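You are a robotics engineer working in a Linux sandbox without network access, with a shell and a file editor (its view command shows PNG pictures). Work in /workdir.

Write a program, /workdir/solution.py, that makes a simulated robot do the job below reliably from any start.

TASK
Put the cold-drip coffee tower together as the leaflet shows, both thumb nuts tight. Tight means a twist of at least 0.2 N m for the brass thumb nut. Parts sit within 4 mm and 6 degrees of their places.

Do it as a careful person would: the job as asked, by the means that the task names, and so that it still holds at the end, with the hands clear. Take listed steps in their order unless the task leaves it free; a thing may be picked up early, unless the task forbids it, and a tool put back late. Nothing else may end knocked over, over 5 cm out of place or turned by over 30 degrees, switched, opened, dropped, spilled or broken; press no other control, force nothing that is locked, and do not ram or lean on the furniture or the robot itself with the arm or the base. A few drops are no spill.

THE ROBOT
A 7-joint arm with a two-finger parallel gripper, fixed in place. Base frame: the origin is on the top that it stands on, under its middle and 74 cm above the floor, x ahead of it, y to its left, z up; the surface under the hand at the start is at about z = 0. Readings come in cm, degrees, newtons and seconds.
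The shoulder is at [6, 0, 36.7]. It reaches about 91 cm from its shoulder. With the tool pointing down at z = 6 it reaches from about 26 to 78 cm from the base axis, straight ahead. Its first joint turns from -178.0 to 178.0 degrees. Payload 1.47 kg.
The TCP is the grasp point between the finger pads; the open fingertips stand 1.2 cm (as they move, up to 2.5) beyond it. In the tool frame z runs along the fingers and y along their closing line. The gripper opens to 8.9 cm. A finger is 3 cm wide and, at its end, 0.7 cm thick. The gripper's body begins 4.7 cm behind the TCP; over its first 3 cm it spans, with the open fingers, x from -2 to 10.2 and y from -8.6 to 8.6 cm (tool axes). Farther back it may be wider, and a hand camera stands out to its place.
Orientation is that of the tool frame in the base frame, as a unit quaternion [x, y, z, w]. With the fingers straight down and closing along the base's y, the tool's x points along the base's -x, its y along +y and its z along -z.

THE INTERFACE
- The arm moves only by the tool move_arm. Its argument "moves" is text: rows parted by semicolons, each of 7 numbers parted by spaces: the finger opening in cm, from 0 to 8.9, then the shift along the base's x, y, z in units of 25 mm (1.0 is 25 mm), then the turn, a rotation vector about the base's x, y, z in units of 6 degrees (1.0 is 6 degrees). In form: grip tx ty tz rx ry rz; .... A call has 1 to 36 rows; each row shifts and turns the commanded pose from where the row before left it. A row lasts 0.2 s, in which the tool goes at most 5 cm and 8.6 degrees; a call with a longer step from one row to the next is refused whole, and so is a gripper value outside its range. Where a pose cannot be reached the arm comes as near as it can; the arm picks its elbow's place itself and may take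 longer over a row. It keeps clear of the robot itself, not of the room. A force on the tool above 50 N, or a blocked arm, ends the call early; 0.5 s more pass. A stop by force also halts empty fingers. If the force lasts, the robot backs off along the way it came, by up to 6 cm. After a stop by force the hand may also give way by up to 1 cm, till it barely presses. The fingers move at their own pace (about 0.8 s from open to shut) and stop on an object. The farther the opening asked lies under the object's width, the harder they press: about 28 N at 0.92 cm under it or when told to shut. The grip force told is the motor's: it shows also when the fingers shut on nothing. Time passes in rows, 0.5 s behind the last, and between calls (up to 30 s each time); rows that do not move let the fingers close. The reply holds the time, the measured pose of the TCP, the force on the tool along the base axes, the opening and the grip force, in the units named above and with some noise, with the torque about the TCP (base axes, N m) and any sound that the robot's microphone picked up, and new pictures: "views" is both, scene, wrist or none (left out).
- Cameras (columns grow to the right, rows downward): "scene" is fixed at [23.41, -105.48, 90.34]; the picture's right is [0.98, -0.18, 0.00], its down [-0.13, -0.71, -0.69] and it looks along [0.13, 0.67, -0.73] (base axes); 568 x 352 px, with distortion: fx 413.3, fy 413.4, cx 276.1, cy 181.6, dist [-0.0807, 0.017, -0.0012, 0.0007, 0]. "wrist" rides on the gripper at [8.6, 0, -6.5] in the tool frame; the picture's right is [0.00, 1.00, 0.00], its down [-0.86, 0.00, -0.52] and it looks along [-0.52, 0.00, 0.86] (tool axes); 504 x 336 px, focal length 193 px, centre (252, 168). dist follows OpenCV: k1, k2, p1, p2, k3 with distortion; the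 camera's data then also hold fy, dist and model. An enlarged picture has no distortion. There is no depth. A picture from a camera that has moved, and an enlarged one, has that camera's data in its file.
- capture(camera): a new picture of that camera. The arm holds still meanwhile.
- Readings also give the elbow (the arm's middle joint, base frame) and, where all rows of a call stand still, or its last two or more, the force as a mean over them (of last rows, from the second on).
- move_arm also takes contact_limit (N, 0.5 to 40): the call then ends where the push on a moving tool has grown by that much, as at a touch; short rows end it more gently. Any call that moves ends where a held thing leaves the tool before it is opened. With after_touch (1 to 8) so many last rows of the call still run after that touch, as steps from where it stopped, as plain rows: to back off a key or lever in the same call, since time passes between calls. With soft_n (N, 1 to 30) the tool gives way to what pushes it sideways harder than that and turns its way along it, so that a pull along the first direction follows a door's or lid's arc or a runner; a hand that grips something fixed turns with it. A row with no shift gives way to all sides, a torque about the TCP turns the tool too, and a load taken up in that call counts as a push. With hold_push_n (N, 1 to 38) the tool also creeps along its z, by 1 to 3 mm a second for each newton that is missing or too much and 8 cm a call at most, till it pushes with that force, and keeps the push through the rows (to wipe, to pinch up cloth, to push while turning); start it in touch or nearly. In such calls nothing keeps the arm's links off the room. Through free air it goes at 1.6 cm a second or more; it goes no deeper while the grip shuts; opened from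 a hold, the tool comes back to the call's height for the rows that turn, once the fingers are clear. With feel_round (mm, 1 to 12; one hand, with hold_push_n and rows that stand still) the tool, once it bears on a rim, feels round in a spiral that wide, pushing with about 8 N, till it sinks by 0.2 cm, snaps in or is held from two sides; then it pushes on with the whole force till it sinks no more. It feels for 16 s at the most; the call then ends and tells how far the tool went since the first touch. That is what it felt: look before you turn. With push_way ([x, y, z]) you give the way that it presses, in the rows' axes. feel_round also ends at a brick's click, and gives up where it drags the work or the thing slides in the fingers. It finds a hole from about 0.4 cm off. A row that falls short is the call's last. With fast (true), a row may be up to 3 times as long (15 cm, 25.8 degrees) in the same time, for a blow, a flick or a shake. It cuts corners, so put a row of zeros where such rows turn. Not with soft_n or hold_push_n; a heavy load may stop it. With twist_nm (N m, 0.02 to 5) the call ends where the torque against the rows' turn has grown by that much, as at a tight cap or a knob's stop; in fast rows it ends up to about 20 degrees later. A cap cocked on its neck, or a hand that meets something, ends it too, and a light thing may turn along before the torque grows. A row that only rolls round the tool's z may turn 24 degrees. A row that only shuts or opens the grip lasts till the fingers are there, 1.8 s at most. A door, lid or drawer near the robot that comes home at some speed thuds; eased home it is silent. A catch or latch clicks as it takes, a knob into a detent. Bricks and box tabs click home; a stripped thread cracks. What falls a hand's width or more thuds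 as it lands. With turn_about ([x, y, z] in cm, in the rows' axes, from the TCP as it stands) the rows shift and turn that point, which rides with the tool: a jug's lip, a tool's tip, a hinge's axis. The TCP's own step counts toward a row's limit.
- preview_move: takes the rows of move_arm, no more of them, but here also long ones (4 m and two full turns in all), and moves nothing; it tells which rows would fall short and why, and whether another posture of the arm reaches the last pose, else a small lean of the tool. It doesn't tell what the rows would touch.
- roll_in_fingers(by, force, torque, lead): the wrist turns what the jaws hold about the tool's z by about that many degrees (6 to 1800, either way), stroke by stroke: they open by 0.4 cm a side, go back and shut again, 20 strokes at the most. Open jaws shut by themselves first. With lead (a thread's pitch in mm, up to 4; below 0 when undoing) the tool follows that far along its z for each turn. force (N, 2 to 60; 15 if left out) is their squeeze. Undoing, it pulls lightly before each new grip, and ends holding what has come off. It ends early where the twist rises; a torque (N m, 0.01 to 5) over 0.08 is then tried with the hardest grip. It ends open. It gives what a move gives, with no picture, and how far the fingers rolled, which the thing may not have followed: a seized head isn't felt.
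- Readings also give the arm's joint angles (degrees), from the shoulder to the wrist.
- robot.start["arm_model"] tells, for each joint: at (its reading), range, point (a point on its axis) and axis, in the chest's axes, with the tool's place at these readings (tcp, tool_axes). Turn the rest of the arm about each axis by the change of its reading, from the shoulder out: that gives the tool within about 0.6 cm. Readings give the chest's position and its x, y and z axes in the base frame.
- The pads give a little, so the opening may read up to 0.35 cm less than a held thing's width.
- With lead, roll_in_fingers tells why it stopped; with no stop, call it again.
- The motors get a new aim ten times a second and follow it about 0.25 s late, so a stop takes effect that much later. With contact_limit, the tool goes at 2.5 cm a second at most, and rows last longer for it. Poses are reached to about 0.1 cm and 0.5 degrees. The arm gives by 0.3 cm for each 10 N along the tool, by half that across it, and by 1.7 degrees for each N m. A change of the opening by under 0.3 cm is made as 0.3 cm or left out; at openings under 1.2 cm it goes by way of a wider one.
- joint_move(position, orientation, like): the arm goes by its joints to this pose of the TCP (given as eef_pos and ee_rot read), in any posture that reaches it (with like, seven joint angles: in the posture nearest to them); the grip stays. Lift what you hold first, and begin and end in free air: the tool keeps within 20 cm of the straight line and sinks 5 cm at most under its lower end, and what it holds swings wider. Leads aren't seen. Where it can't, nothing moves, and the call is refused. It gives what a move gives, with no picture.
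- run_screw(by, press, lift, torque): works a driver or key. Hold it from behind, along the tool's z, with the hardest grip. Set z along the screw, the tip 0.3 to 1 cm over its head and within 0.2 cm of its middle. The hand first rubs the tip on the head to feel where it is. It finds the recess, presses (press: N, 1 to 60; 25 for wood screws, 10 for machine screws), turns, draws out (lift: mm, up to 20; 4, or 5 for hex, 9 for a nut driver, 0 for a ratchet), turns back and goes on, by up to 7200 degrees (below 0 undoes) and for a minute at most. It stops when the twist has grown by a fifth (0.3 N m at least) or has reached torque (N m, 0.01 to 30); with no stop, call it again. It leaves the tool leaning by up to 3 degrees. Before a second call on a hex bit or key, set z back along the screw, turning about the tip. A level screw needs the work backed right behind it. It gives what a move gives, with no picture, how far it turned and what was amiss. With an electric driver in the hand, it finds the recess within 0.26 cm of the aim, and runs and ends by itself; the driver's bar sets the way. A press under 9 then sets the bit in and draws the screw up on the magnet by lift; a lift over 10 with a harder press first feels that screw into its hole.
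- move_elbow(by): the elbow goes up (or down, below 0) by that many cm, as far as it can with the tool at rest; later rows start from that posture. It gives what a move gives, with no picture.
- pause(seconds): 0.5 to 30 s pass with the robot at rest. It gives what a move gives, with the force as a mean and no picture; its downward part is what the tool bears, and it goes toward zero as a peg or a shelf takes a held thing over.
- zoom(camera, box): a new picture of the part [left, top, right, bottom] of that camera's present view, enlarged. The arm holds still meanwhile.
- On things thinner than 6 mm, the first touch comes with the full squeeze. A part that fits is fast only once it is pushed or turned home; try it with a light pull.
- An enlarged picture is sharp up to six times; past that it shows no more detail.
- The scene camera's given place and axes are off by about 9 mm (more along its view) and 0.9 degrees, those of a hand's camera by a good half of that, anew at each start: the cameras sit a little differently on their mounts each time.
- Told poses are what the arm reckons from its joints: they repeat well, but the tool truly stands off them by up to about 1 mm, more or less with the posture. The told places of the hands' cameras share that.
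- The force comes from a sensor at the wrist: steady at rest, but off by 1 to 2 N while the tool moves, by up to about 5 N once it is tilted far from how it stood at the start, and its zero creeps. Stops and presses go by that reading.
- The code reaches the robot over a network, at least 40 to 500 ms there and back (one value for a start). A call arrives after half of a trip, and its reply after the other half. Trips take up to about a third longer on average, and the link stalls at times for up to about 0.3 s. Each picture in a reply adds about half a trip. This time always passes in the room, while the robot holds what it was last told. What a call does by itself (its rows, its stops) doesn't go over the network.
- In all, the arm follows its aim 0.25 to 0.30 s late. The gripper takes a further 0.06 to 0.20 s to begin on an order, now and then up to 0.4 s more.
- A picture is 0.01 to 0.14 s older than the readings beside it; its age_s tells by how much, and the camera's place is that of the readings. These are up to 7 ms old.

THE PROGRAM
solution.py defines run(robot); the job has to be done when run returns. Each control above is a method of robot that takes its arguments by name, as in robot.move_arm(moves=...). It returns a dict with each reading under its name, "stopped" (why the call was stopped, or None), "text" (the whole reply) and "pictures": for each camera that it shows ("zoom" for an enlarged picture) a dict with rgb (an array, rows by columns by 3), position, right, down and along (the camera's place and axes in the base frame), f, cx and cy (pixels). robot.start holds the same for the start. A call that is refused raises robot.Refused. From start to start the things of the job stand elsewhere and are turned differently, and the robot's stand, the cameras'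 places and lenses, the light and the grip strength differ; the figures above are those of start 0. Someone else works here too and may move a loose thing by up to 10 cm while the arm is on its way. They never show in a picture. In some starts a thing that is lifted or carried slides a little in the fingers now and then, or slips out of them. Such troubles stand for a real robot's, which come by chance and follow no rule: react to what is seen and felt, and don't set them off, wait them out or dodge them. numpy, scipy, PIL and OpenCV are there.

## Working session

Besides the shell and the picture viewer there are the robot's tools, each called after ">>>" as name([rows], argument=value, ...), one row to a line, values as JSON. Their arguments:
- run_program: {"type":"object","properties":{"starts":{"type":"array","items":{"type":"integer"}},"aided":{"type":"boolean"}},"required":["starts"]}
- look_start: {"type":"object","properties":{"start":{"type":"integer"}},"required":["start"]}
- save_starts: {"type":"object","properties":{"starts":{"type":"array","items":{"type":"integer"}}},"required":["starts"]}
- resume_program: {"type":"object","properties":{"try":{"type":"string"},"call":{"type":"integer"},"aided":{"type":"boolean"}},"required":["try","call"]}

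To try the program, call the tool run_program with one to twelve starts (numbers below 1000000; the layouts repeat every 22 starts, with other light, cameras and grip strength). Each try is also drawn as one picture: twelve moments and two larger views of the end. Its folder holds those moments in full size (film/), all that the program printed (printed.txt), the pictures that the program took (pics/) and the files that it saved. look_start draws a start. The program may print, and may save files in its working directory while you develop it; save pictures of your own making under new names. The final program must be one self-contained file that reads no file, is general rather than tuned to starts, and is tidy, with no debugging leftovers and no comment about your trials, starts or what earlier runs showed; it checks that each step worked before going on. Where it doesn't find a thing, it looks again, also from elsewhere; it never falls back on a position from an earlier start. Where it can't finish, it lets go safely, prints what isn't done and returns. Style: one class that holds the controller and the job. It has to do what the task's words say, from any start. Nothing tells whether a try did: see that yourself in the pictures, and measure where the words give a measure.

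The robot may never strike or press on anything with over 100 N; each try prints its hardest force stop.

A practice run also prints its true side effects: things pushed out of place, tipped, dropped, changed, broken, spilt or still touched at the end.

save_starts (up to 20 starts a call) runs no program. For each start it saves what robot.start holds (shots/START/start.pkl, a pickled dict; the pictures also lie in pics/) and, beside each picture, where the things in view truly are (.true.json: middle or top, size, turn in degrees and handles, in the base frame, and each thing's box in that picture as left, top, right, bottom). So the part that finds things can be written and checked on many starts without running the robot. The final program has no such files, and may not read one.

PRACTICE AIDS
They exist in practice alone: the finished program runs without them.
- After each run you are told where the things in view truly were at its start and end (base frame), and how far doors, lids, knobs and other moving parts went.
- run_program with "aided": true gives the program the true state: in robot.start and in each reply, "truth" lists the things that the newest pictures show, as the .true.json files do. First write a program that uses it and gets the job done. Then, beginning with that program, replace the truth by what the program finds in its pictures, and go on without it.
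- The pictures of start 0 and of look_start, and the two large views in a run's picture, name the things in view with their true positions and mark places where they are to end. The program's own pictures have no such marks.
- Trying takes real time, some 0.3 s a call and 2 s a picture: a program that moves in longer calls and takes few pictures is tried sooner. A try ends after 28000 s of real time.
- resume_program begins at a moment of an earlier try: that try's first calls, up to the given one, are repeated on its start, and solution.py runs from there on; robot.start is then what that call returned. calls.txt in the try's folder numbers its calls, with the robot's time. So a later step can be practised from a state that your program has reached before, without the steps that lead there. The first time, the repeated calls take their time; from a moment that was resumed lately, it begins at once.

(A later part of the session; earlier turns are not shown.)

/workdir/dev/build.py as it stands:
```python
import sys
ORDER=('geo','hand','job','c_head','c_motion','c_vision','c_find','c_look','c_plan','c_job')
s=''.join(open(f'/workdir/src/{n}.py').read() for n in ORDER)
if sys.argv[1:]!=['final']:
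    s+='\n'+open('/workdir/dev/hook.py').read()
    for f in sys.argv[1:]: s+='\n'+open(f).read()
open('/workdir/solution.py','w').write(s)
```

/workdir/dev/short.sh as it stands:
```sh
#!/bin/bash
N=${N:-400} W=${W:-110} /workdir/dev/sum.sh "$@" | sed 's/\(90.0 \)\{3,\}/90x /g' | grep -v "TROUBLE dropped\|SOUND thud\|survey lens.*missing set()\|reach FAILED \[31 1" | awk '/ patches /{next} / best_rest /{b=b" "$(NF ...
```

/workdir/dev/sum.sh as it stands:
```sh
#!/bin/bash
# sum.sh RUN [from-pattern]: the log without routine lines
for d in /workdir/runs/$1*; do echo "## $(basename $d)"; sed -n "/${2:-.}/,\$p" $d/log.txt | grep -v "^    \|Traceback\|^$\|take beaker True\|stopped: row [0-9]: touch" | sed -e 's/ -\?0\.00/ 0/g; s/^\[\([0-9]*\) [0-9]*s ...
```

```bash
cd /workdir; H=200 dev/short.sh 042
```

```text
## 042_start0
      g9s g6s g8s
71   stopped: row 8: touch [34.06, -19.35, 3.03]
73 put_aside valve at [27 -41 0]
73=beaker 
97 DROP beaker [20 -29 12] tilt 25 -> [([12.3, -27.9, 2.9], 90)]
     q0.91t90 
128 relocate beaker [15.6 -28.3 2.9] tilt 90
158 measure_held q0.57 [-0.04 0 0.04 0 -0.43 0] w5.76
162 measure_held q0.55 [0.07 0 -0.06 0.01 0.77 0] w5.76
166 measure_held q0.56 [-0.07 0 0.06 0 -0.76 0] w5.76
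175=darkshelf 
      g-141]
198 DROP dark shelf [24 -25 11] tilt 0 -> [([24.1, -24.3, 0.7], 0)]
212 relocate dark shelf [24.1 -24.4 0.0] tilt 0
227   stopped: row 8: the held thing left the tool [24.74, -26.8, 9.3]
227 TROUBLE the dark shelf slipped out of the fingers [25 -27 9]
242 relocate dark shelf [24.4 -24.9 0.0] tilt 0
277=cup 
299 DROP cup [24 -37 8] tilt 36 -> [([24.3, -37.8, 3.7], 0)]
     q0.76t0 
324 relocate cup [24.3 -37.8 0.0] tilt 0
361=filter 
382 inspect cup True q0.67 [0.01 -0.07 0]
401=paleshelf 
428 DROP pale shelf [24 -33 3] tilt 0 -> [([24.4, -33.0, 0.7], 0)]
443 relocate pale shelf [24.4 -33.0 0.0] tilt 0
475=nut1 
497 DROP nut 1 [28 -47 12] tilt 32 -> [([28.6, -46.4, 0.8], 0), ([57.7, -31.0, 0.8], 0)]
     q0.91t0 
520 relocate nut 1 [28.6 -46.4 0.0] tilt 0
535   stopped: joint_move the held thing left the tool [29.19, -47.56, 20.13]
535 TROUBLE the nut 1 slipped out of the fingers [29 -48 20]
     q0.89t180 
557 relocate nut 1 [25.2 -43.6 1.6] tilt 180
      g557 choose_grasp nut 1 cost inf 1s  g557 choose_grasp nut 1 cost inf 1s  g557 choose_grasp nut 1 cost inf 1s 
583   stopped: row 8: touch [26.69, -40.86, 2.93]
     q0.88t90 
608 relocate nut 1 [27.5 -39.0 1.4] tilt 90
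608 put_aside nut 1 at [45 -61 1]
      g-3
630 measure_held q0.85 [-0.02 0 0.04 0 -1.88 0] w2.69
653 insert tries 2
90x 9.0T 45.0 742=nut2 90x 19.0T 45.0 860=tank 893=lid 
919 DROP lid [38 -51 7] tilt 33 -> [([37.4, -54.8, 1.0], 0)]
     q0.26t90 q0.97t0 
954 relocate lid [37.4 -54.8 0.0] tilt 0
973 inspect tank True q0.65 [0.01 0 0]
992=valve 
1019 measure_held q0.80 [0.03 -0.05 -0.16 0 1.05 0] w2.16
1037 END ['beaker', 'dark shelf', 'cup', 'filter', 'pale shelf', 'nut 1', 'nut 2', 'tank', 'lid', 'valve'] t 1
## 042_start12
68=beaker 
79 inspect beaker False q0.17 [0.00 0 0] TRUTH-ERR [0.1 6.5 0.0] tilt 0
80 take beaker False F0.2
85 inspect beaker False q0.09 [0.00 0 0] TRUTH-ERR [0.1 6.5 0.0] tilt 0
97 relocate beaker [36.8 -35.0 0.0] tilt 0
97 take beaker False F0.0
118 DROP beaker [36 -32 8] tilt 27 -> [([32.7, -26.7, 2.9], 90)]
     q0.92t90 
141 relocate beaker [34.8 -29.4 2.9] tilt 90
      g-44
156 REFUSED joint_move [-31 1 -2 163 -8 -9 24] from [-5 20 -16 163 45 -29 -14]
167 measure_held q0.88 [0.04 0.01 -0.02 0 1.04 0] w5.77
167 TROUBLE the beaker can't be put in its seat as it is held [13 -43 14]
174 measure_held q0.67 [-0.13 -0.01 0.10 0 -1.84 0] w5.77
     q0.21t90 q0.18t90 q0.12t90 q0.91t0 
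249 relocate beaker [36.4 -30.2 0.0] tilt 0
249 put_aside beaker at [43 -45 0]
282=darkshelf 
329 insert tries 2
331=cup 367=filter 
387 DROP filter [28 -52 7] tilt 1 -> [([27.2, -53.1, 3.0], 0)]
     q0.96t0 
413 relocate filter [27.3 -53.1 0.0] tilt 0
427 reach FAILED [23 -76 28 -0 -0 -26]
427 reach FAILED [23 -76 34 -0 -0 -26]
449=paleshelf 
456 inspect pale shelf True q0.98 [-0.31 0.14 -2.19]
490=nut1 
507 reach FAILED [23 -93 30 0 0 -9]
507 reach FAILED [23 -93 36 0 0 -9]
536 insert tries 2
90x 2.0T 45.0 626=nut2 
641 reach FAILED [24 -65 30 -0 -0 -12]
641 reach FAILED [24 -65 36 -0 -0 -12]
90x 10.0T 45.0 744=tank 
762 DROP tank [31 -7 7] tilt 0 -> [([30.9, -6.6, 4.6], 0)]
     q0.82t0 
786 relocate tank [30.8 -6.6 0.0] tilt 0
821=lid 
847 DROP lid [30 -24 4] tilt 28 -> [([30.9, -22.9, 1.0], 0)]
     q0.96t0 
870 relocate lid [30.9 -22.9 0.0] tilt 0
884 reach FAILED [22 -82 35 0 -0 4]
884 reach FAILED [22 -82 41 0 -0 4]
903=valve 
924 DROP valve [31 -13 7] tilt 82 -> [([30.4, -12.9, 0.8], 83)]
939 relocate valve [26.4 -11.3 0.2] tilt 81
977 END ['beaker', 'dark shelf', 'cup', 'filter', 'pale shelf', 'nut 1', 'nut 2', 'tank', 'lid', 'valve'] t 18
## 042_start18
66=beaker 
88 DROP beaker [68 -22 5] tilt 29 -> [([67.7, -29.2, 2.9], 90)]
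     q0.93t90 
110 relocate beaker [67.7 -25.8 2.9] tilt 90
147=darkshelf 182=cup 
206 DROP cup [60 -14 4] tilt 46 -> [([57.8, -8.3, 2.7], 68)]
     q0.81t68 
229 relocate cup [58.7 -11.6 1.3] tilt 68
241 inspect cup True q0.64 [0.03 -0.27 0.99]
244 measure_held q0.53 [0.18 -0.07 -0.03 -0.02 -0.15 0.23] w5.0 TRUTH-ERR [-0.1 0.1 -0.3] tilt -1
254 measure_held q0.85 [0.23 0.04 -0.23 0 1.54 0] w5.0
261 measure_held q0.73 [-0.17 0 0.16 0 -1.64 0] w5.0
269=filter 302=paleshelf 
324 REFUSED joint_move [27 -7 -13 151 -51 7 -40] from [12 5 -14 158 -134 -41 22]
348 insert tries 2
350=nut1 90x 27.0T 45.0 470=nut2 90x 10.0T 45.0 586=tank 
609 DROP tank [49 12 10] tilt 41 -> [([38.2, 7.9, 2.9], 90)]
     q0.80t90 
633 relocate tank [42.6 7.1 2.9] tilt 90
670 review tank True q0.88 [-0.17 0.05 -0.01 0.15 -0.27 0]
670=lid 
690 DROP lid [25 30 7] tilt 0 -> [([25.2, 29.7, 1.0], 0)]
     q0.39t90 q0.98t0 
721 relocate lid [25.1 29.7 0.0] tilt 0
735   stopped: row 6: the held thing left the tool [25.18, 29.69, 7.88]
735 TROUBLE the lid slipped out of the fingers [25 30 8]
     q0.33t90 q0.98t0 
766 relocate lid [25.1 29.6 0.0] tilt 0
787 inspect tank True q0.72 [0.26 0 0]
795 measure_held q0.95 [0.04 0 0.68 0 0.18 0] w5.61
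806=valve 
813 inspect valve False q0.27 [0.00 0 0] TRUTH-ERR [3.3 -0.7 -0.1] tilt -0
826 relocate valve [37.9 15.6 0.1] tilt 81
826 take valve False F0.0
      g2s gw0.46
848   stopped: row 8: touch [45.56, 12.24, 3.04]
850 put_aside valve at [41 13 0]
887 END ['beaker', 'dark shelf', 'cup', 'filter', 'pale shelf', 'nut 1', 'nut 2', 'tank', 'lid', 'valve'] t 17
## 042_start3
54=beaker 
73 DROP beaker [37 38 7] tilt 0 -> [([36.7, 37.5, 3.4], 0)]
     q0.86t0 
96 relocate beaker [36.6 37.7 0.0] tilt 0
132=darkshelf 
      g3
138 inspect dark shelf True q0.82 [0.03 0 0.07] TRUTH-ERR [0.1 0.3 0.0] tilt 0
143 inspect dark shelf False q0.38 [0.00 0 0] TRUTH-ERR [0.1 0.3 0.0] tilt 0
144 take dark shelf False F0.1
      g3
162 DROP dark shelf [77 24 7] tilt 0 -> [([77.5, 24.7, 0.7], 0)]
175 relocate dark shelf [77.6 24.9 0.0] tilt 0
      g3
209 review dark shelf True q0.64 [0.07 0.18 0.26 0.51 -2.13 0.12] TRUTH-ERR [0.1 0.3 0.3] tilt 2
209=cup 
      g[83
234   SOUND crash
235 DROP cup [43 41 7] tilt 50 -> [([485.8, 197.3, -6071.3], 43)]
     q-0.28t68 q0.34t90 q0.33t68 q0.35t90 q-0.37t90 q0.38t90 q0.39t90 q0.38t90 q0.31t90 
423 TROUBLE the cup was not found [26 55 12]
486 TROUBLE the cup was not found [51 6 38]
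     q0.37t68 q-0.02t90 q0.30t68 q-0.29t90 q0.35t90 q0.37t68 q0.39t90 q0.36t90 q-0.30t68 
666 TROUBLE the cup was not found [65 33 12]
729 TROUBLE the cup was not found [51 6 38]
     q0.35t68 
762 reach FAILED [24 50 12 -0 0 -90]
762 reach FAILED [24 50 18 -0 0 -90]
763 reach FAILED [24 50 12 -0 -0 90]
     q-0.11t68 q-0.29t68 q-0.02t68 q0.38t90 q-0.23t90 q0.33t90 
886 TROUBLE the cup was not found [27 55 12]
949 TROUBLE the cup was not found [51 6 38]
     q-0.29t68 q0.02t68 q-0.03t68 q0.16t90 q-0.29t90 q0.35t68 q0.34t68 
1119 reach FAILED [24 28 12 -0 0 -90]
1119 reach FAILED [24 28 18 -0 0 -90]
1120 reach FAILED [24 28 12 -0 -0 90]
     q0.00t68 
1126 TROUBLE the cup was not found [31 13 12]
1126 TROUBLE the cup could not be fitted [31 13 12]
1132 END ['beaker', 'dark shelf'] t 1609.5
## 042_start5
59=beaker 
84 DROP beaker [64 -23 9] tilt 21 -> [([69.9, -27.4, 2.9], 90)]
     q0.94t90 
107 relocate beaker [67.3 -25.2 2.9] tilt 90
      g-16] g2s g[-1.4
117   stopped: row 14: touch [70.95, -28.49, 4.19]
119 inspect beaker True q0.90 [-0.01 0.25 -2.14]
120 take beaker False F0.0
      g[-1.1 g
127 inspect beaker True q0.93 [0.54 0.67 0.12]
127 take beaker False F0.1
      g[-1.7 g
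140 measure_held q0.62 [0.12 0 -0.02 -0.08 -0.22 -0.48] w5.72
164=darkshelf 
      g-17
187   stopped: row 7: touch [61.08, -33.29, 2.55]
189 put_aside dark shelf at [65 -30 0]
225=cup 
246 REFUSED joint_move [15 28 -13 119 79 -30 138] from [-1 30 -6 102 36 11 81]
249 REFUSED joint_move [17 42 -17 120 57 -33 -12] from [9 27 -6 118 79 -32 136]
```

```bash
cd /workdir && python3 dev/build.py final && python3 dev/undefined.py; wc -l solution.py; awk 'length>120' solution.py | head; grep -n -i -E "truth|hook|debug|pickle|open\(|imwrite|trial|start [0-9]" solution.py | head -20; ls; ls runs | tail -12
```

```text
undefined set()
unused top {'run'}
unused methods {'__init__'}
unknown self. set()
1743 solution.py
339:    trial = elbow_for(flange, along, swing(plain, along, rolls))
340:    cost = trial.swivel ** 2 + (60 * lack(trial.spare, 0.3)) ** 2 + (0.6 * (rolls[..., 0] - roll)) ** 2
1592:    def trials(self, name, target):
1608:        for trial, push in self.trials(name, target):
1609:            above = self.align(raised(trial, height))[2, 3] - target[2, 3] - part.drop
dev
pics
runs
shots
solution.py
src
src_bak5
src_bak6
src_bak7
src_bak8
src_v3
start0
v
039_start32
040_start38
041_start12
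041_start31
041_start38
041_start5
042_start0
042_start12
042_start18
042_start3
042_start5
042_start7
```

```bash
cd /workdir && cat dev/build.py && cat dev/hook.py && cat dev/short.sh && wc -l src/*.py
```

```text
import sys
ORDER=('geo','hand','job','c_head','c_motion','c_vision','c_find','c_look','c_plan','c_job')
s=''.join(open(f'/workdir/src/{n}.py').read() for n in ORDER)
if sys.argv[1:]!=['final']:
    s+='\n'+open('/workdir/dev/hook.py').read()
    for f in sys.argv[1:]: s+='\n'+open(f).read()
open('/workdir/solution.py','w').write(s)
# development instrumentation, appended to the program by build.py
import pickle as _pk, time as _time, traceback as _tb, os as _os, json as _json
_NAMES={'coffee tower stand':'stand','clear beaker':'beaker','dark shelf':'dark shelf','amber grounds cup':'cup','coffee filter':'filter','pale shelf':'pale shelf','blue water tank':'tank','wooden tank lid':'lid','brass drip valve':'valve','brass thumb nut':'nut','wooden valve holder':'holder'}
class _Proxy:
    def __init__(s,robot,n=0): s._r=robot; s.n=n; s.start=robot.start; s.Refused=robot.Refused; s.log=open('log.txt','w'); s.truth=robot.start.get('truth'); s.t0=_time.time(); s.raw=open('raw.txt','w'); s.pic=None; s.j=[]
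    def __getattr__(s,name):
        def f(**kw):
            s.n+=1
            try: r=getattr(s._r,name)(**kw)
            except s._r.Refused as e:
                s.say('REFUSED',name,_f(kw.get('like',[]),0),'from',_f(s.j,0)); raise
            if r.get('truth'): s.truth=r['truth']
            s.j=r.get('joint angles',s.j)
            a={k:(v if k!='moves' else f'{v.count(";")+1} rows {v.split(";")[-1]}') for k,v in kw.items()}
            print(s.n,name,a,{k:r.get(k) for k in ('time','eef_pos','contact_force','moment','gripper_width','gripper_force','joint angles','stopped') if r.get(k) is not None},r['text'] if name in('roll_in_fingers',) or 'sound' in r['text'] or 'would fall short' in r else '',file=s.raw,flush=True)
            if r.get('stopped') and name!='roll_in_fingers' and not (kw.get('contact_limit') in (3.5,7)): s.say('  stopped:',name,r['stopped'].replace('the force on the tool changed by as much as was asked','touch')[:70].split(';')[0],r['eef_pos'])
            if name=='roll_in_fingers': s.say('  roll',r['fingers rolled'],r['eef_pos'][2],'torque' in str(r['stopped']))
            for k in r:
                if 'sound' in k or 'heard' in k: s.say('  SOUND',r[k])
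            if 'would fall short' in r: s.say('  short:',r['text'][:260].replace('\n',' '))
            return r
        return f
    def say(s,*a): print(f'[{s.n} {_time.time()-s.t0:.0f}s]',*a,file=s.log,flush=True)
def _f(a,d=2): return '['+' '.join(f'{v:.{d}f}' for v in np.ravel(a))+']'
def _wrap(name,after):
    orig=getattr(TowerBuilder,name,None)
    if orig is None: return
    def f(self,*a,**k):
        old=Record(parts=dict(self.parts),in_hand=self.in_hand,tool=self.tool,t=_time.time(),held=self.held)
        r=orig(self,*a,**k); m=after(self,old,r,*a,**k)
        if m: self.robot.say(name,m)
        return r
    setattr(TowerBuilder,name,f)
def _state(s): return {k:v for k,v in s.__dict__.items() if k not in('robot','reading','align','mishaps')}
def _ck(s,tag): _pk.dump((s.robot.n,_state(s)),open(f'ck_{s.robot.n}_{tag.replace(" ","")}.pkl','wb'))
_ref=TowerBuilder.refine
def _refine(s,name,place,views,freedom,*a,**k):
    r=_ref(s,name,place,views,freedom,*a,**k); s.robot.last=r if getattr(s.robot,'__dict__',{}).get('ln')!=s.robot.n or r[1]>s.robot.last[1] else s.robot.last; s.robot.ln=s.robot.n
    if len(views)<=3 and views and (views[-1].f>200 or s.held==name) and k.get('slack',(0,))[0]!=.25:
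        _os.makedirs('fit',exist_ok=True)
        vs=[Record(**{**v.__dict__,'image':cv2.imencode('.png',v.image.astype(np.uint8))[1],'fields':{}}) for v in views]
        _pk.dump(dict(name=name,start=place,place=r[0],share=r[1],views=vs,freedom=freedom,state=_state(s),truth=s.robot.truth),open(f'fit/{s.robot.n:04d}_{name.replace(" ","")}.pkl','wb'))
    return r
TowerBuilder.refine=_refine
_fc=TowerBuilder.find_clutter
def _clut(s,views):
    _pk.dump((s.robot.start.get('truth'),_state(s),[Record(**{**v.__dict__,'image':v.image.astype(np.uint8),'fields':{}}) for v in views]),open('survey.pkl','wb')); return _fc(s,views)
TowerBuilder.find_clutter=_clut
_wrap('survey',lambda s,o,r:(_ck(s,'survey'),f'lens {_f(twist_between(LENS,s.lens))} missing {set(STEPS)-set(s.parts)} clutter {len(s.clutter)}')[1])
_wrap('choose_grasp',lambda s,o,r,n,*a,**k:f'{n} cost {r.cost:.1f} {_time.time()-o.t:.0f}s '+(f'pick {_f(to_polar(r.tool),0)} w{r.grip.width} grip {_f(r.grip.pose[:3,3],1)}' if np.isfinite(r.cost) else '') if r.cost>7 else '')
def _ins(s,o,r,n,*a):
    t=twist_between(o.parts[n],s.parts[n]); e=_terr(s,n,s.parts[n])
    if (a and s.robot.last[1]<.7) or e or s.robot.last[1]<.65 or np.abs(t[:3]).max()>.25: return f'{n} {bool(r)} q{s.robot.last[1]:.2f} {_f(t[[0,1,5]])}{e}'
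_wrap('inspect',_ins)
_wrap('relocate',lambda s,o,r,n,*a:f'{n} {_f(s.parts[n][:3,3],1)} tilt {tilt_of(s.parts[n]):.0f}{_terr(s,n,s.parts[n])}')
def _terr(s,n,T):
    c=carry(T,[[0,0,{'valve':4.35,'lid':1.0}.get(n,shape_of(n).height/2)]])[0]; ts=[t for t in s.robot.truth or [] if _NAMES.get(t['name'])==n.rstrip(' 12')]
    if not ts: return ''
    t=min(ts,key=lambda t:np.linalg.norm(t['centre']-c)); e=c-t['centre']; ti=tilt_of(T)-t.get('tilt',0)
    return f' TRUTH-ERR {_f(e,1)} tilt {ti:.0f}' if np.abs(e).max()>.25 or abs(ti)>2.5 else ''
def _mh(s,o,r,*a,**k):
    t=twist_between(o.in_hand,s.in_hand); e=_terr(s,s.held,r)
    if e or s.robot.last[1]<.65 or np.abs(t[:3]).max()>.15 or np.abs(t[3:]).max()>1: return f'q{s.robot.last[1]:.2f} {_f(t)} w{s.reading["gripper_width"]}{e}'
_wrap('measure_held',_mh)
_wrap('find_tower',lambda s,o,r:_f(twist_between(o.parts['stand'],s.parts['stand'])))
_wrap('take',lambda s,o,r,n,*a:f'{n} {r} F{s.reading["gripper_force"]}' if not r or n=='beaker' else '')
_wrap('put_aside',lambda s,o,r:f'{o.held} at {_f(to_polar(s.parts[o.held])[:3],0)}')
_wrap('review',lambda s,o,r,n:f'{n} {r} q{s.robot.last[1]:.2f} {_f(twist_between(o.parts[n],s.parts[n]))}{_terr(s,n,s.parts[n])}' if not r or s.robot.last[1]<.7 or _terr(s,n,s.parts[n]) or np.abs(twist_between(o.parts[n],s.parts[n])/[1,1,1,15,15,15]).max()>.15 else '')
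_wrap('align',lambda s,o,r,g:f'{_f(twist_between(g,r))}' if np.abs(twist_between(g,r)/[1,1,3,8,8,8]).max()>.08 else '')
_wrap('reach',lambda s,o,r,t,*a:'' if r else (_pk.dump((_state(s),{k:v for k,v in s.reading.items() if k!='pictures'},t,a),open(f'noway_{s.robot.n}.pkl','wb')),f'FAILED {_f(to_polar(t),0)}')[1])
_wrap('can_follow',lambda s,o,r,*a:'' if r else 'NO')
_ins0=TowerBuilder.insert
def _insert(s,name):
    n=[0]; al=s.align
    def a(g): n[0]+=1; return al(g)
    s.align=a
    try: return _ins0(s,name)
    finally:
        del s.align
        if n[0]>1: s.robot.say('insert tries',n[0])
TowerBuilder.insert=_insert
_fit=TowerBuilder.fit
def _fit2(s,name):
    _ck(s,name); s.robot.say('=====',name,'t',s.reading['time']); return _fit(s,name)
TowerBuilder.fit=_fit2
_ti=Trouble.__init__
def _tinit(e,*a): _ti(e,*a); _P and _P[0].say('TROUBLE',*a,_f(_P[1].tool[:3,3],0))
Trouble.__init__=_tinit; _P=[]
_bld=TowerBuilder.build
def _build(s):
    try: return _bld(s)
    except Trouble: raise
    except Exception: s.robot.say('CRASH',_tb.format_exc()); _ck(s,'crash'); raise
TowerBuilder.build=_build
def run(robot):
    b=TowerBuilder(_Proxy(robot)); _P[:]=[b.robot,b]
    if robot.start.get('time',0)>0:
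        b.robot.n,st=_pk.load(open(open('/workdir/dev/resume').read().strip(),'rb')); b.__dict__.update(st); b.aim=st.get('aim',b.tool)
    try: b.work()
    except Exception: b.robot.say(_tb.format_exc()); _ck(b,'crash')
    b.robot.say('END',b.done,'t',b.reading['time'])
def _dump(s,tag,name,views,**k):
    vs=[Record(**{**v.__dict__,'image':cv2.imencode('.png',v.image.astype(np.uint8))[1],'fields':{}}) for v in views]
    _pk.dump(dict(name=name,views=vs,state=_state(s),truth=s.robot.truth,**k),open(f'{tag}_{s.robot.n:04d}_{name.replace(" ","")}.pkl','wb'))
_wrap('find',lambda s,o,r,n,views,maps:_dump(s,'find',n,views,place=r) if s.lost is not None else '')
_wrap('patches',lambda s,o,r,n,views,near:(_dump(s,'patch',n,views,near=near),' '.join(_f(p,0) for p in r))[1])
_wrap('best_rest',lambda s,o,r,n,spot,views:(_dump(s,'rest',n,views,spot=spot,place=r[0]),f'{n} q{r[1]:.2f} tilt {tilt_of(r[0]):.0f} views {len(views)}')[1])
#!/bin/bash
N=${N:-400} W=${W:-110} /workdir/dev/sum.sh "$@" | sed 's/\(90.0 \)\{3,\}/90x /g' | grep -v "TROUBLE dropped\|SOUND thud\|survey lens.*missing set()\|reach FAILED \[31 1" | awk '/ patches /{next} / best_rest /{b=b" "$(NF-4)"t"$(NF-2); next} / choose_grasp /{g=g" g"$(NF>6?(($4=="cost")?$5:$6):NF); next} {if (b||g) print "   ",b,g; b="";g=""; print}' | head -${H:-150}
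  200 src/c_find.py
   24 src/c_head.py
  310 src/c_job.py
  234 src/c_look.py
  191 src/c_motion.py
   71 src/c_plan.py
  116 src/c_vision.py
  261 src/geo.py
  178 src/hand.py
  158 src/job.py
 1743 total
```

```bash
cd /workdir && sed -n 1,440p solution.py
```

```text
"""Put the cold-drip coffee tower together, seeing with the hand camera and feeling with the wrist.

The parts are found by fitting models of their edges to pictures. Grasps and paths are planned on models of
the hand and the arm. Each part is measured again in the hand, lowered by touch, and checked in its seat.

Lengths are in cm and angles in degrees. A pose is a 4 x 4 matrix.
"""
import contextlib
import functools
import itertools
from types import SimpleNamespace as Record

import cv2
import numpy as np
from scipy import ndimage
from scipy.spatial import ConvexHull, cKDTree
from scipy.spatial.transform import Rotation

EX, EY, EZ = np.eye(3)


# ---- the shapes of the parts

def shape(solids, rims=(), walls=(), frames=(), glass=(), over=(), under=((), ())):
    """A part in its own frame: origin under its middle, z up, x along it.

    solids and glass: (x, z0, z1, half length or radius, half width or 0 for a cylinder)
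    rims: circles (x, z, radius); walls: sides of cylinders or cones (x, z0, z1, radius[, top radius]);
    frames: level rectangles (z, half length, half width);
    over: further rims that show only while it stands; under: the rims and walls that show once it has fallen over
    """
    return Record(opaque=list(solids), solids=list(solids) + list(glass), rims=list(rims), walls=list(walls),
                  frames=list(frames), over=over, under=under, height=max(s[2] for s in list(solids) + list(glass)))


def shelf(end_hole):
    return shape([(0, 0, 1.4, 8.7, 2.8)], [(0, 1.39, SHELF_HOLE)] + [(x, 1.39, end_hole) for x in POSTS],
                 frames=[(1.38, 8.7, 2.79), (0, 8.7, 2.79)])


def vessel(radius, top):
    return shape([(0, 0, 0.8, 1.4, 0), (0, 0.8, 2.6, 1.7, 0)], [(0, top, radius), (0, 2.75, radius)],
                 [(0, 2.8, top, radius)], glass=[(0, 2.6, top + 0.13, radius, 0)],
                 over=[(0, top, radius - 0.22), (0, 2.96, 1.19)],
                 under=([(0, 0, 1.4)], [(0, 0, 0.8, 1.4, 1.7), (0, 0.8, 2.5, 1.7)]))


POSTS, SHELF_HOLE = (-6.8, 6.8), 1.85
POST_STEPS = ((2.3, 11.4, 0.95), (11.4, 21.4, 0.63), (21.4, 24.2, 0.39))
SHAPES = {
    "stand": shape([(0, 0, 0.4, 9.8, 6.1), (0, 0.4, 2.3, 9.5, 5.8)]
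                   + [(x, *step, 0) for x in POSTS for step in POST_STEPS],
                   [(0, 2.77, 3.47), (0, 2.71, 3.19)]
                   + [(x, z, r) for x in POSTS for z, r in ((11.38, 0.95), (21.38, 0.61), (24.17, 0.3))],
                   [(x, *step) for x in POSTS for step in POST_STEPS]),
    "beaker": shape([], [(0, 6.66, 2.9), (0, 0.24, 2.9)], [(0, 0.3, 6.6, 2.9)], glass=[(0, 0, 6.8, 2.9, 0)],
                    over=[(0, 6.66, 2.68), (0, 0.6, 2.66)],
                    under=([(0, -0.04, 2.6)] + [(0, z, 2.92) for z in (2.54, 2.7, 4.74, 4.9)], [])),
    "dark shelf": shelf(0.72),
    "cup": vessel(2.5, 7.28),
    "filter": shape([(0, 0, 0.26, 2.05, 0), (0, 0.26, 4.6, 0.25, 0), (0, 4.6, 6.0, 0.7, 0)],
                    [(0, 0.26, 2.04), (0, 5.85, 0.69), (0, 4.64, 0.7)], [(0, 0.3, 4.6, 0.25), (0, 4.7, 5.8, 0.7)],
                    under=([(0, 0, 2.04)], [])),
    "pale shelf": shelf(0.46),
    "nut": shape([(0, 0, 0.45, 0.9, 0), (0, 0.45, 1.6, 1.35, 0)], [(0, 1.6, 0.43), (0, 1.48, 1.32), (0, 0.53, 1.34)],
                 under=([(0, 0, 0.89), (0, 0, 0.43)], [(0, 0.5, 1.5, 1.35), (0, 0, 0.45, 0.9)])),
    "tank": vessel(2.9, 9.06),
    "lid": shape([(0, 0, 0.7, 2.55, 0), (0, 0.7, 1.9, 2.9, 0)],
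                 [(0, 1.78, 2.9), (0, 0.68, 2.9), (0, 1.88, 0.54), (0, 1.72, 0.4)], [(0, 0.7, 1.8, 2.9)],
                 under=([(0, 0.03, 2.53), (0, 0, 0.4)], [])),
    "valve": shape([(0, 0.8, 7.1, 0.23, 0), (0, 7.1, 8.7, 1.1, 0), (0, 0, 0.8, 0.06, 0)],
                   [(0, 0.02, 0.06), (0, 7.14, 1.08), (0, 8.64, 1.08)],
                   [(0, 0, 0.8, 0.06, 0.23), (0, 0.8, 7.1, 0.23), (0, 7.1, 8.7, 1.09)]),
    "holder": shape([(0, 0, 4.0, 2.6, 2.6)], [(0, 3.97, 0.38)], frames=[(3.96, 2.6, 2.6), (0, 2.6, 2.6)]),
}


def shape_of(name):
    return SHAPES[name.rstrip(" 12")]


# ---- geometry

def rotation(vectors):
    """The rotation matrices for rotation vectors (..., 3)."""
    flat = Rotation.from_rotvec(np.radians(vectors).reshape(-1, 3)).as_matrix()
    return flat.reshape(np.shape(vectors) + (3,))


def turn(axis, degrees):
    """The pose that turns about an axis through the origin; degrees may be an array."""
    return pose(np.zeros(3), rotation(np.multiply.outer(degrees, axis)))


def pose(position, axes=np.eye(3)):
    position = np.asarray(position, float)
    result = np.zeros(np.broadcast_shapes(position.shape[:-1], axes.shape[:-2]) + (4, 4))
    result[..., :3, :3], result[..., :3, 3], result[..., 3, 3] = axes, position, 1
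    return result


def raised(frame, by):
    return pose(np.multiply.outer(by, EZ)) @ frame


def inverse(frame):
    return np.linalg.inv(frame)


def carry(frame, points):
    """Points (..., n, 3) taken from a frame's own axes into those that it is given in."""
    return np.asarray(points) @ np.swapaxes(frame[..., :3, :3], -1, -2) + frame[..., None, :3, 3]


def nudge(frame, twist):
    """A pose shifted by twist[:3] and turned about its own origin by the rotation vector twist[3:]."""
    return pose(frame[..., :3, 3] + twist[..., :3], rotation(twist[..., 3:]) @ frame[..., :3, :3])


def twist_between(first, second):
    """The twist by which nudge takes the first pose to the second."""
    shift, spin = (second - first)[..., :3, 3], second[..., :3, :3] @ np.swapaxes(first[..., :3, :3], -1, -2)
    spin = Rotation.from_matrix(spin.reshape(-1, 3, 3)).as_rotvec(degrees=True)
    return np.concatenate([shift, spin.reshape(shift.shape)], axis=-1)


def unit(vectors):
    return vectors / (np.linalg.norm(vectors, axis=-1, keepdims=True) + 1e-12)


def circle(count):
    angle = np.linspace(0, 2 * np.pi, count, endpoint=False)
    return np.c_[np.cos(angle), np.sin(angle), 0 * angle]


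def grid(*spans):
    """All sums of multiples of the vectors in spans, each given as (vector, reach, step)."""
    ranges = [np.outer(np.arange(-round(reach / step), round(reach / step) + 1) * step, vector)
              for vector, reach, step in spans]
    return np.array([sum(parts) for parts in itertools.product(*ranges)])


def level_grid(reach, step):
    return grid((EX, reach, step), (EY, reach, step))


def lack(value, wanted):
    return np.maximum(wanted - value, 0)


def depth_in(solid, points):
    """Signed distance from a solid of points given in its part's frame."""
    x, z0, z1, hx, hy = solid
    up = np.abs(points[..., 2] - (z0 + z1) / 2) - (z1 - z0) / 2
    if hy:
        sides = [np.abs(points[..., 0] - x) - hx, np.abs(points[..., 1]) - hy, up]
    else:
        sides = [np.hypot(points[..., 0] - x, points[..., 1]) - hx, up]
    return np.sqrt(sum(np.maximum(s, 0) ** 2 for s in sides)) + np.minimum(np.maximum.reduce(sides), 0)


def hidden_by(solid, points, eye, grow):
    """Whether the solid lies between each point and the eye, all given in its part's frame."""
    x, z0, z1, hx, hy = solid
    start, way = points - [x, 0, (z0 + z1) / 2], eye - points + 1e-9
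    half = np.array([hx, hy or hx, (z1 - z0) / 2]) + grow
    near, far = np.sort([(-half - start) / way, (half - start) / way], axis=0)
    enter, leave = np.maximum(near.max(axis=1), 0), np.minimum(far.min(axis=1), 1)
    if not hy:
        a, b = (way[:, :2] ** 2).sum(axis=1), (start * way)[:, :2].sum(axis=1)
        root = np.sqrt(np.maximum(b * b - a * ((start[:, :2] ** 2).sum(axis=1) - half[0] ** 2), 0))
        enter, leave = np.maximum(enter, (-b - root) / a), np.minimum(leave, (-b + root) / a)
    return leave > enter


def tilt_of(place):
    return np.degrees(np.arccos(np.clip(place[2, 2], -1, 1)))


def outline(model, place, eye, spacing):
    """Points along the edges of a part at a place as seen from the eye, and the edges' directions there."""
    points, ways, eye = [], [], carry(inverse(place), [eye])[0]
    more_rims, more_walls = model.under if tilt_of(place) > 45 else (model.over, ())

    def line(a, b):
        count = max(int(np.linalg.norm(np.subtract(b, a)) / spacing), 3)
        points.append(np.linspace(a, b, count + 2)[1:-1])
        ways.append(np.tile(unit(np.subtract(b, a)), (count, 1)))

    for x, z, radius in [*model.rims, *more_rims]:
        ring = circle(max(int(2 * np.pi * radius / spacing), 16))
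        points.append([x, 0, z] + radius * ring)
        ways.append(np.cross(EZ, ring))
    for x, z0, z1, *radii in [*model.walls, *more_walls]:
        off = np.hypot(eye[0] - x, eye[1])
        if off > 2 * radii[0]:
            for side in (-1, 1):
                angle = np.arctan2(eye[1], eye[0] - x) + side * np.arccos(radii[0] / off)
                out = np.array([np.cos(angle), np.sin(angle), 0])
                line([x, 0, z0] + radii[0] * out, [x, 0, z1] + radii[-1] * out)
    for z, hx, hy in model.frames:
        corners = [(hx, hy, z), (-hx, hy, z), (-hx, -hy, z), (hx, -hy, z)]
        for a, b in zip(corners, corners[1:] + corners[:1]):
            line(a, b)
    return carry(place, np.concatenate(points)), np.concatenate(ways) @ place[:3, :3].T


def skin(solids, spacing):
    """Points on the tops and sides of solids."""
    points = []
    for x, z0, z1, hx, hy in solids:
        if hy:
            xs, ys = np.meshgrid(*(np.linspace(-h, h, int(2 * h / spacing) + 2) for h in (hx, hy)))
            top = np.c_[xs.ravel(), ys.ravel()]
            rim = top[(np.abs(top) == [hx, hy]).any(axis=1)]
        else:
            rings = [r * circle(int(6.3 * r / spacing) + 3)[:, :2] for r in np.arange(hx, 0, -spacing)]
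            top, rim = np.concatenate(rings), rings[0]
        points.append(np.c_[top, np.full(len(top), z1)] + x * EX)
        points += [np.c_[rim, np.full(len(rim), z)] + x * EX for z in np.arange(z0, z1 - 0.2, 1.5 * spacing)]
    return np.concatenate(points)


# ---- pictures

def sample(image, pixels):
    """The image read between its pixels; zero outside of it."""
    flat = (pixels.reshape(-1, pixels.shape[-2], 2) - 0.5).astype(np.float32)
    values = [cv2.remap(image, flat[i:i + 30000], None, cv2.INTER_LINEAR) for i in range(0, len(flat), 30000)]
    return np.concatenate(values).reshape(pixels.shape[:-1] + image.shape[2:])


def edge_field(image, blur, faint=1.5):
    """Edge directions as (cos, sin) of the doubled angle; the length nears 1 on any clear edge."""
    smooth = cv2.GaussianBlur(image, (0, 0), blur)
    gx, gy = (cv2.Sobel(smooth, -1, dx, 1 - dx, scale=blur / 8) for dx in (1, 0))
    energy = (gx * gx + gy * gy).mean(axis=2)
    level = energy + 0.5 * cv2.GaussianBlur(energy, (0, 0), 2 * blur) + faint ** 2
    return 1.3 * np.dstack([(gx * gx - gy * gy).mean(axis=2), 2 * (gx * gy).mean(axis=2)]) / level[..., None]


def edge_peaks(image, pixels, normals, reach, length):
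    """Across each edge point: the offsets at which the image has an edge of that length, and how clear each is."""
    offsets = np.arange(-reach - 3, reach + 3.1, 0.5)
    across = pixels[:, None] + offsets[:, None] * normals[:, None]
    along = (normals[:, ::-1] * [1, -1])[:, None]
    profile = np.mean([sample(image, across + step * along) for step in np.linspace(-0.5, 0.5, 5) * length], axis=0)
    slope = 2 * np.sqrt((ndimage.gaussian_filter1d(profile, 1.6, axis=1, order=1) ** 2).mean(axis=2)) + 1e-6
    before, here, after = slope[:, 5:-7], slope[:, 6:-6], slope[:, 7:-5]
    peak = (here > before) & (here >= after)
    exact = offsets[6:-6] + peak * 0.25 * (before - after) / np.minimum(before - 2 * here + after, -1e-6)
    rival = ndimage.maximum_filter1d(slope, 13, axis=1)[:, 6:-6]
    return exact, peak * here ** 2 / (here ** 2 + 2.5 ** 2) * here / rival


def highest(image, count):
    """Rows and columns of an image's highest peaks."""
    peaks = np.argwhere(image == ndimage.maximum_filter(image, 9))
    return peaks[np.argsort(-image[tuple(peaks.T)])[:count]]


# ---- the hand and the arm

SHOULDER = np.array([6, 0, 36.7])
DOWN = turn(EX, 180)
ACROSS = turn(EZ, 90)
LENS = pose([8.64, 0, -6.43]) @ turn(EY, -31.15) @ ACROSS
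WIDE_F, WIDE_SIZE = 192.8, np.array([504, 336])
OPEN, HOVER = 8.9, 7.0
CELL, MAP_SIZE = 0.4, 320
LEVEL, UPWARD = np.eye(6)[[0, 1, 5]], np.eye(6)[2]
HAND_SOLIDS = [(0.35, -8, -4.7, 2.45, 5.0), (0, -15, -8, 3.4, 5.0), (0, -18, -15, 5.2, 0), (0, -28, -18, 4.2, 0),
               (-4.35, -11.8, -8.2, 1.15, 1.6), (9.05, -9.6, -6.4, 1.65, 1.25),
               (4.3, -14, -10.6, 0.8, 0.5), (5.8, -13, -9.5, 0.7, 0.5), (7.2, -12, -8.5, 0.7, 0.5)]

# The arm, from the shoulder out: each joint's offset from the one before, and its axis.
ARM = [(SHOULDER, EZ), (0 * EZ, EY), (29.3 * EZ, EZ), (5.25 * EX, EY), ((-7.76, 0, 34.25), EZ), (0 * EZ, EY),
       ((-7.6, 0, 9.71), EZ)]
JOINT_MIDDLE, JOINT_PLAY = np.array([0, 1, 0, 89, 0, 41.5, 0]), np.array([175, 117, 175, 92, 175, 136.5, 175])
FOLD_LIMITS = np.array([171, 152])  # of the elbow and the wrist, where the arm goes by its joints
JOINT_LEVERS = np.array([1.1, 1.1, 0.5, 0.9, 0.4, 0.5, 0.2])  # about how far the hand goes for each degree
# Its links: the joint that carries each, its two ends in that joint's frame, and its radius.
LINKS = [(5, (0, 2, 0), (0, -5.5, 0), 4.2), (5, (0, 0, 0), (-7.6, 0, 0), 4.0),
         (4, (0, -5.5, 0), (0, 0, -12), 4.3), (4, (0, 0, -12), (0, 0, -26), 4.4),
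         (3, (-7.76, 0, 20.25), (0, -6.5, 0), 4.8), (3, (0, 2.8, 0), (0, -6.5, 0), 4.8)]
WRIST_ROLLS = np.array([0, -45, 45, -100, 100])
MAST = np.array([-10.5, 17, 0])  # the pole on the robot's plate


def fingertip(opening):
    """How far the fingertips stand beyond the TCP at an opening."""
    return np.sqrt(5.5 ** 2 - (opening / 2 - 0.9) ** 2) - 3.0


def finger_solids(opening):
    """The fingers and their links, in the tool frame turned so that x runs along the closing line."""
    tip, half = fingertip(opening), opening / 2
    link, knuckle = (5.05 + 0.02 * opening - 0.0155 * opening ** 2) / 2, 4.2 + 0.26 * opening
    return [(side * (half + out), back, front, hx, hy) for side in (-1, 1)
            for out, back, front, hx, hy in ((0.35, tip - 3.9, tip, 0.35, 1.6), (1.0, tip - 3.9, tip - 0.9, 0.35, 0.85),
                                             (1.4, tip - 7.5, tip - 3.7, 1.5, 1.4),
                                             (link, -knuckle - 4, 1.3 - knuckle, link, 1.4))]


def dot(first, second):
    return (first * second).sum(axis=-1, keepdims=True)


def swing(vectors, axes, degrees):
    """Vectors turned about axes that stand square to them."""
    return vectors * np.cos(np.radians(degrees)) + np.cross(axes, vectors) * np.sin(np.radians(degrees))


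def angle_about(axes, first, second):
    return np.degrees(np.arctan2(dot(np.cross(first, second), axes), dot(first, second)))[..., 0]


def elbow_for(flange, along, pivot):
    """The arm whose sixth axis is pivot, with the elbow as little swivelled from straight up as that allows."""
    wrist = flange + 7.6 * np.cross(pivot, along)
    span = np.linalg.norm(wrist - SHOULDER, axis=-1, keepdims=True)
    out, level = (wrist - SHOULDER) / span, unit(np.cross(EZ, wrist - SHOULDER))
    dip = np.degrees(np.arccos(np.clip((35.12 ** 2 + span ** 2 - 29.77 ** 2) / (2 * 35.12 * span), -1, 1)))
    under, beside = dot(np.cross(level, out), pivot), dot(level, pivot)
    sine = dot(out, pivot) / np.tan(np.radians(dip + 12.75)) / np.hypot(under, beside)
    swivel = np.degrees(np.arctan2(under, beside) + np.arcsin(np.clip(sine, -1, 1)))
    side = swing(level, out, -swivel)
    lower = swing(out, side, dip)
    return Record(wrist=wrist, elbow=wrist - 35.12 * lower, forearm=swing(lower, side, 12.75), side=side,
                  spare=64.89 - span[..., 0], swivel=(np.abs(swivel) + 3000 * np.maximum(np.abs(sine) - 1, 0))[..., 0])


def posture(tools, roll=0):
    """The arm (joint angles, swivel, reach to spare) for tool poses, with the elbow up and the wrist near a roll."""
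    along = tools[..., :3, 2]
    flange = tools[..., :3, 3] - 24.68 * along
    plain = unit(np.cross(np.cross(along, np.cross(EZ, flange - SHOULDER)), along))
    rolls = np.linspace(-90, 90, 37).reshape(-1, *[1] * along.ndim)
    trial = elbow_for(flange, along, swing(plain, along, rolls))
    cost = trial.swivel ** 2 + (60 * lack(trial.spare, 0.3)) ** 2 + (0.6 * (rolls[..., 0] - roll)) ** 2
    weights = np.exp((cost.min(axis=0) - cost) / 60)[..., None]
    pivot = swing(plain, along, (weights * rolls).sum(axis=0) / weights.sum(axis=0))
    arm = elbow_for(flange, along, pivot)
    upper = swing(unit(arm.elbow - SHOULDER), arm.side, -10.16)
    hinge = np.cross(EZ, upper)
    hinge = unit(hinge * np.sign(dot(hinge, arm.side)) + 0.005 * arm.side * [1, 1, 0])
    arm.joints = np.stack([angle_about(EZ, EY, hinge), angle_about(hinge, EZ, upper),
                           angle_about(upper, hinge, arm.side), angle_about(arm.side, upper, -arm.forearm) + 180,
                           angle_about(arm.forearm, arm.side, pivot), angle_about(pivot, arm.forearm, along),
                           angle_about(along, -pivot, tools[..., :3, 1])], axis=-1)
    return arm


def arm_frames(joints):
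    """The frames of the arm's seven joints and, last, that of the tool."""
    frames = [np.eye(4)]
    for (offset, axis), angle in zip(ARM, np.moveaxis(joints, -1, 0)):
        frames.append(frames[-1] @ pose(offset) @ turn(axis, angle))
    return frames[1:] + [frames[-1] @ pose(14.97 * EZ) @ turn(EZ, 180)]


def track(joints, tools):
    """The joint angles for nearby tool poses, by the least motion of the joints, as the arm itself goes there."""
    *frames, tool = arm_frames(joints)
    axes = np.stack([frame[..., :3, :3] @ axis for frame, (_, axis) in zip(frames, ARM)], axis=-2)
    levers = np.stack([(tool - frame)[..., :3, 3] for frame in frames], axis=-2)
    effects = np.concatenate([np.radians(np.cross(axes, levers)), axes], axis=-1)
    damped = np.swapaxes(effects, -1, -2) @ effects + 1e-5 * np.eye(6)
    pull = np.linalg.solve(damped, twist_between(tool, tools)[..., None])
    return joints + (effects @ pull)[..., 0]


def unflipped(joints):
    """The same postures, with the shoulder's joints set so that the upper arm is not rolled over."""
    over = np.sign(joints[..., 2:3]) * (np.abs(joints[..., 2:3]) > 90)
    return (joints * (1 - 2 * np.abs(over) * np.eye(7)[1]) + 180 * over * [1, 0, -1, 0, 0, 0, 0] + 180) % 360 - 180


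def arm_gap(joints, cloud):
    """How near the arm's links come to a cloud of points, to the table, and to the berth that the robot gives its mast.

    A wall may stand right behind the robot, squarely or at a slant, so the elbow also keeps near the first axis.
    """
    frames, tree = arm_frames(joints), cKDTree(cloud)
    axle, wrist = ((carry(frames[joint], ends) - SHOULDER) * [1, 1, 0] for joint, *ends, _ in (LINKS[-1], LINKS[0]))
    slant = np.abs(angle_about(EZ, -wrist.mean(axis=-2, keepdims=True), axle))
    gaps = [17.8 - (np.linalg.norm(axle, axis=-1) * np.cos(np.radians(lack(45, slant)))).max(axis=-1)]
    for joint, first, second, radius in LINKS:
        count = int(np.linalg.norm(np.subtract(second, first)) / 2) + 2
        centres = carry(frames[joint], np.linspace(first, second, count))
        gaps.append(np.minimum(tree.query(centres, distance_upper_bound=9)[0], centres[..., 2]).min(axis=-1) - radius)
        gaps.append(3 * (np.linalg.norm((centres - MAST)[..., :2], axis=-1).min(axis=-1) - radius - 6.3))
    return np.minimum(np.min(gaps, axis=0), 4)


def joint_play(joints):
    return (JOINT_PLAY - np.abs(joints - JOINT_MIDDLE)).min(axis=-1)


def to_polar(tool):
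    """A tool pose as radius, bearing, height, lean (two angles) and spin about the arm's first axis."""
    x, y, z = tool[:3, 3] - SHOULDER * [1, 1, 0]
    bearing = np.degrees(np.arctan2(y, x))
    local = turn(EZ, -bearing) @ tool @ DOWN
    lean = unit(np.cross(EZ, local[:3, 2])) * np.degrees(np.arccos(np.clip(local[2, 2], -1, 1)))
    upright = turn(lean, -1) @ local
    return np.array([np.hypot(x, y), bearing, z, *lean[:2], angle_about(EZ, EX, upright[:3, 0])])


def from_polar(polar):
    radius, bearing, z, lean_x, lean_y, spin = np.moveaxis(np.asarray(polar, float), -1, 0)
    offset = pose(np.stack([radius, 0 * z, z], axis=-1))
    lean = turn(np.stack([lean_x, lean_y, 0 * z], axis=-1), 1)
    return pose(SHOULDER * [1, 1, 0]) @ turn(EZ, bearing) @ offset @ lean @ turn(EZ, spin) @ DOWN


def upright_over(point, spin):
    """The tool pointing down at a point, or as near to it as the arm can fold."""
    radius, bearing, height = to_polar(pose(point))[:3]
    return from_polar([max(radius, 34), bearing, height, 0, 0, spin])


def without_repeats(stations):
    """Stations of the joints, less those on the way that hardly differ from the first or the last."""
    ends = np.array([stations[0], stations[-1]])
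    between = [station for station in stations[1:-1]
               if np.linalg.norm((ends - station) * JOINT_LEVERS, axis=1).min() > 2]
    return [ends[0], *between, ends[1]]


def sweep(stations, step):
    """Joint angles along straight lines between stations, the hand going about so far from each to the next."""
    steps = [stations[0]]
    for first, second in zip(stations, stations[1:]):
        count = int(np.linalg.norm((second - first) * JOINT_LEVERS) / step) + 1
        steps += list(np.linspace(first, second, count + 1)[1:])
    return np.array(steps)


# ---- the parts, their grips and their seats
```

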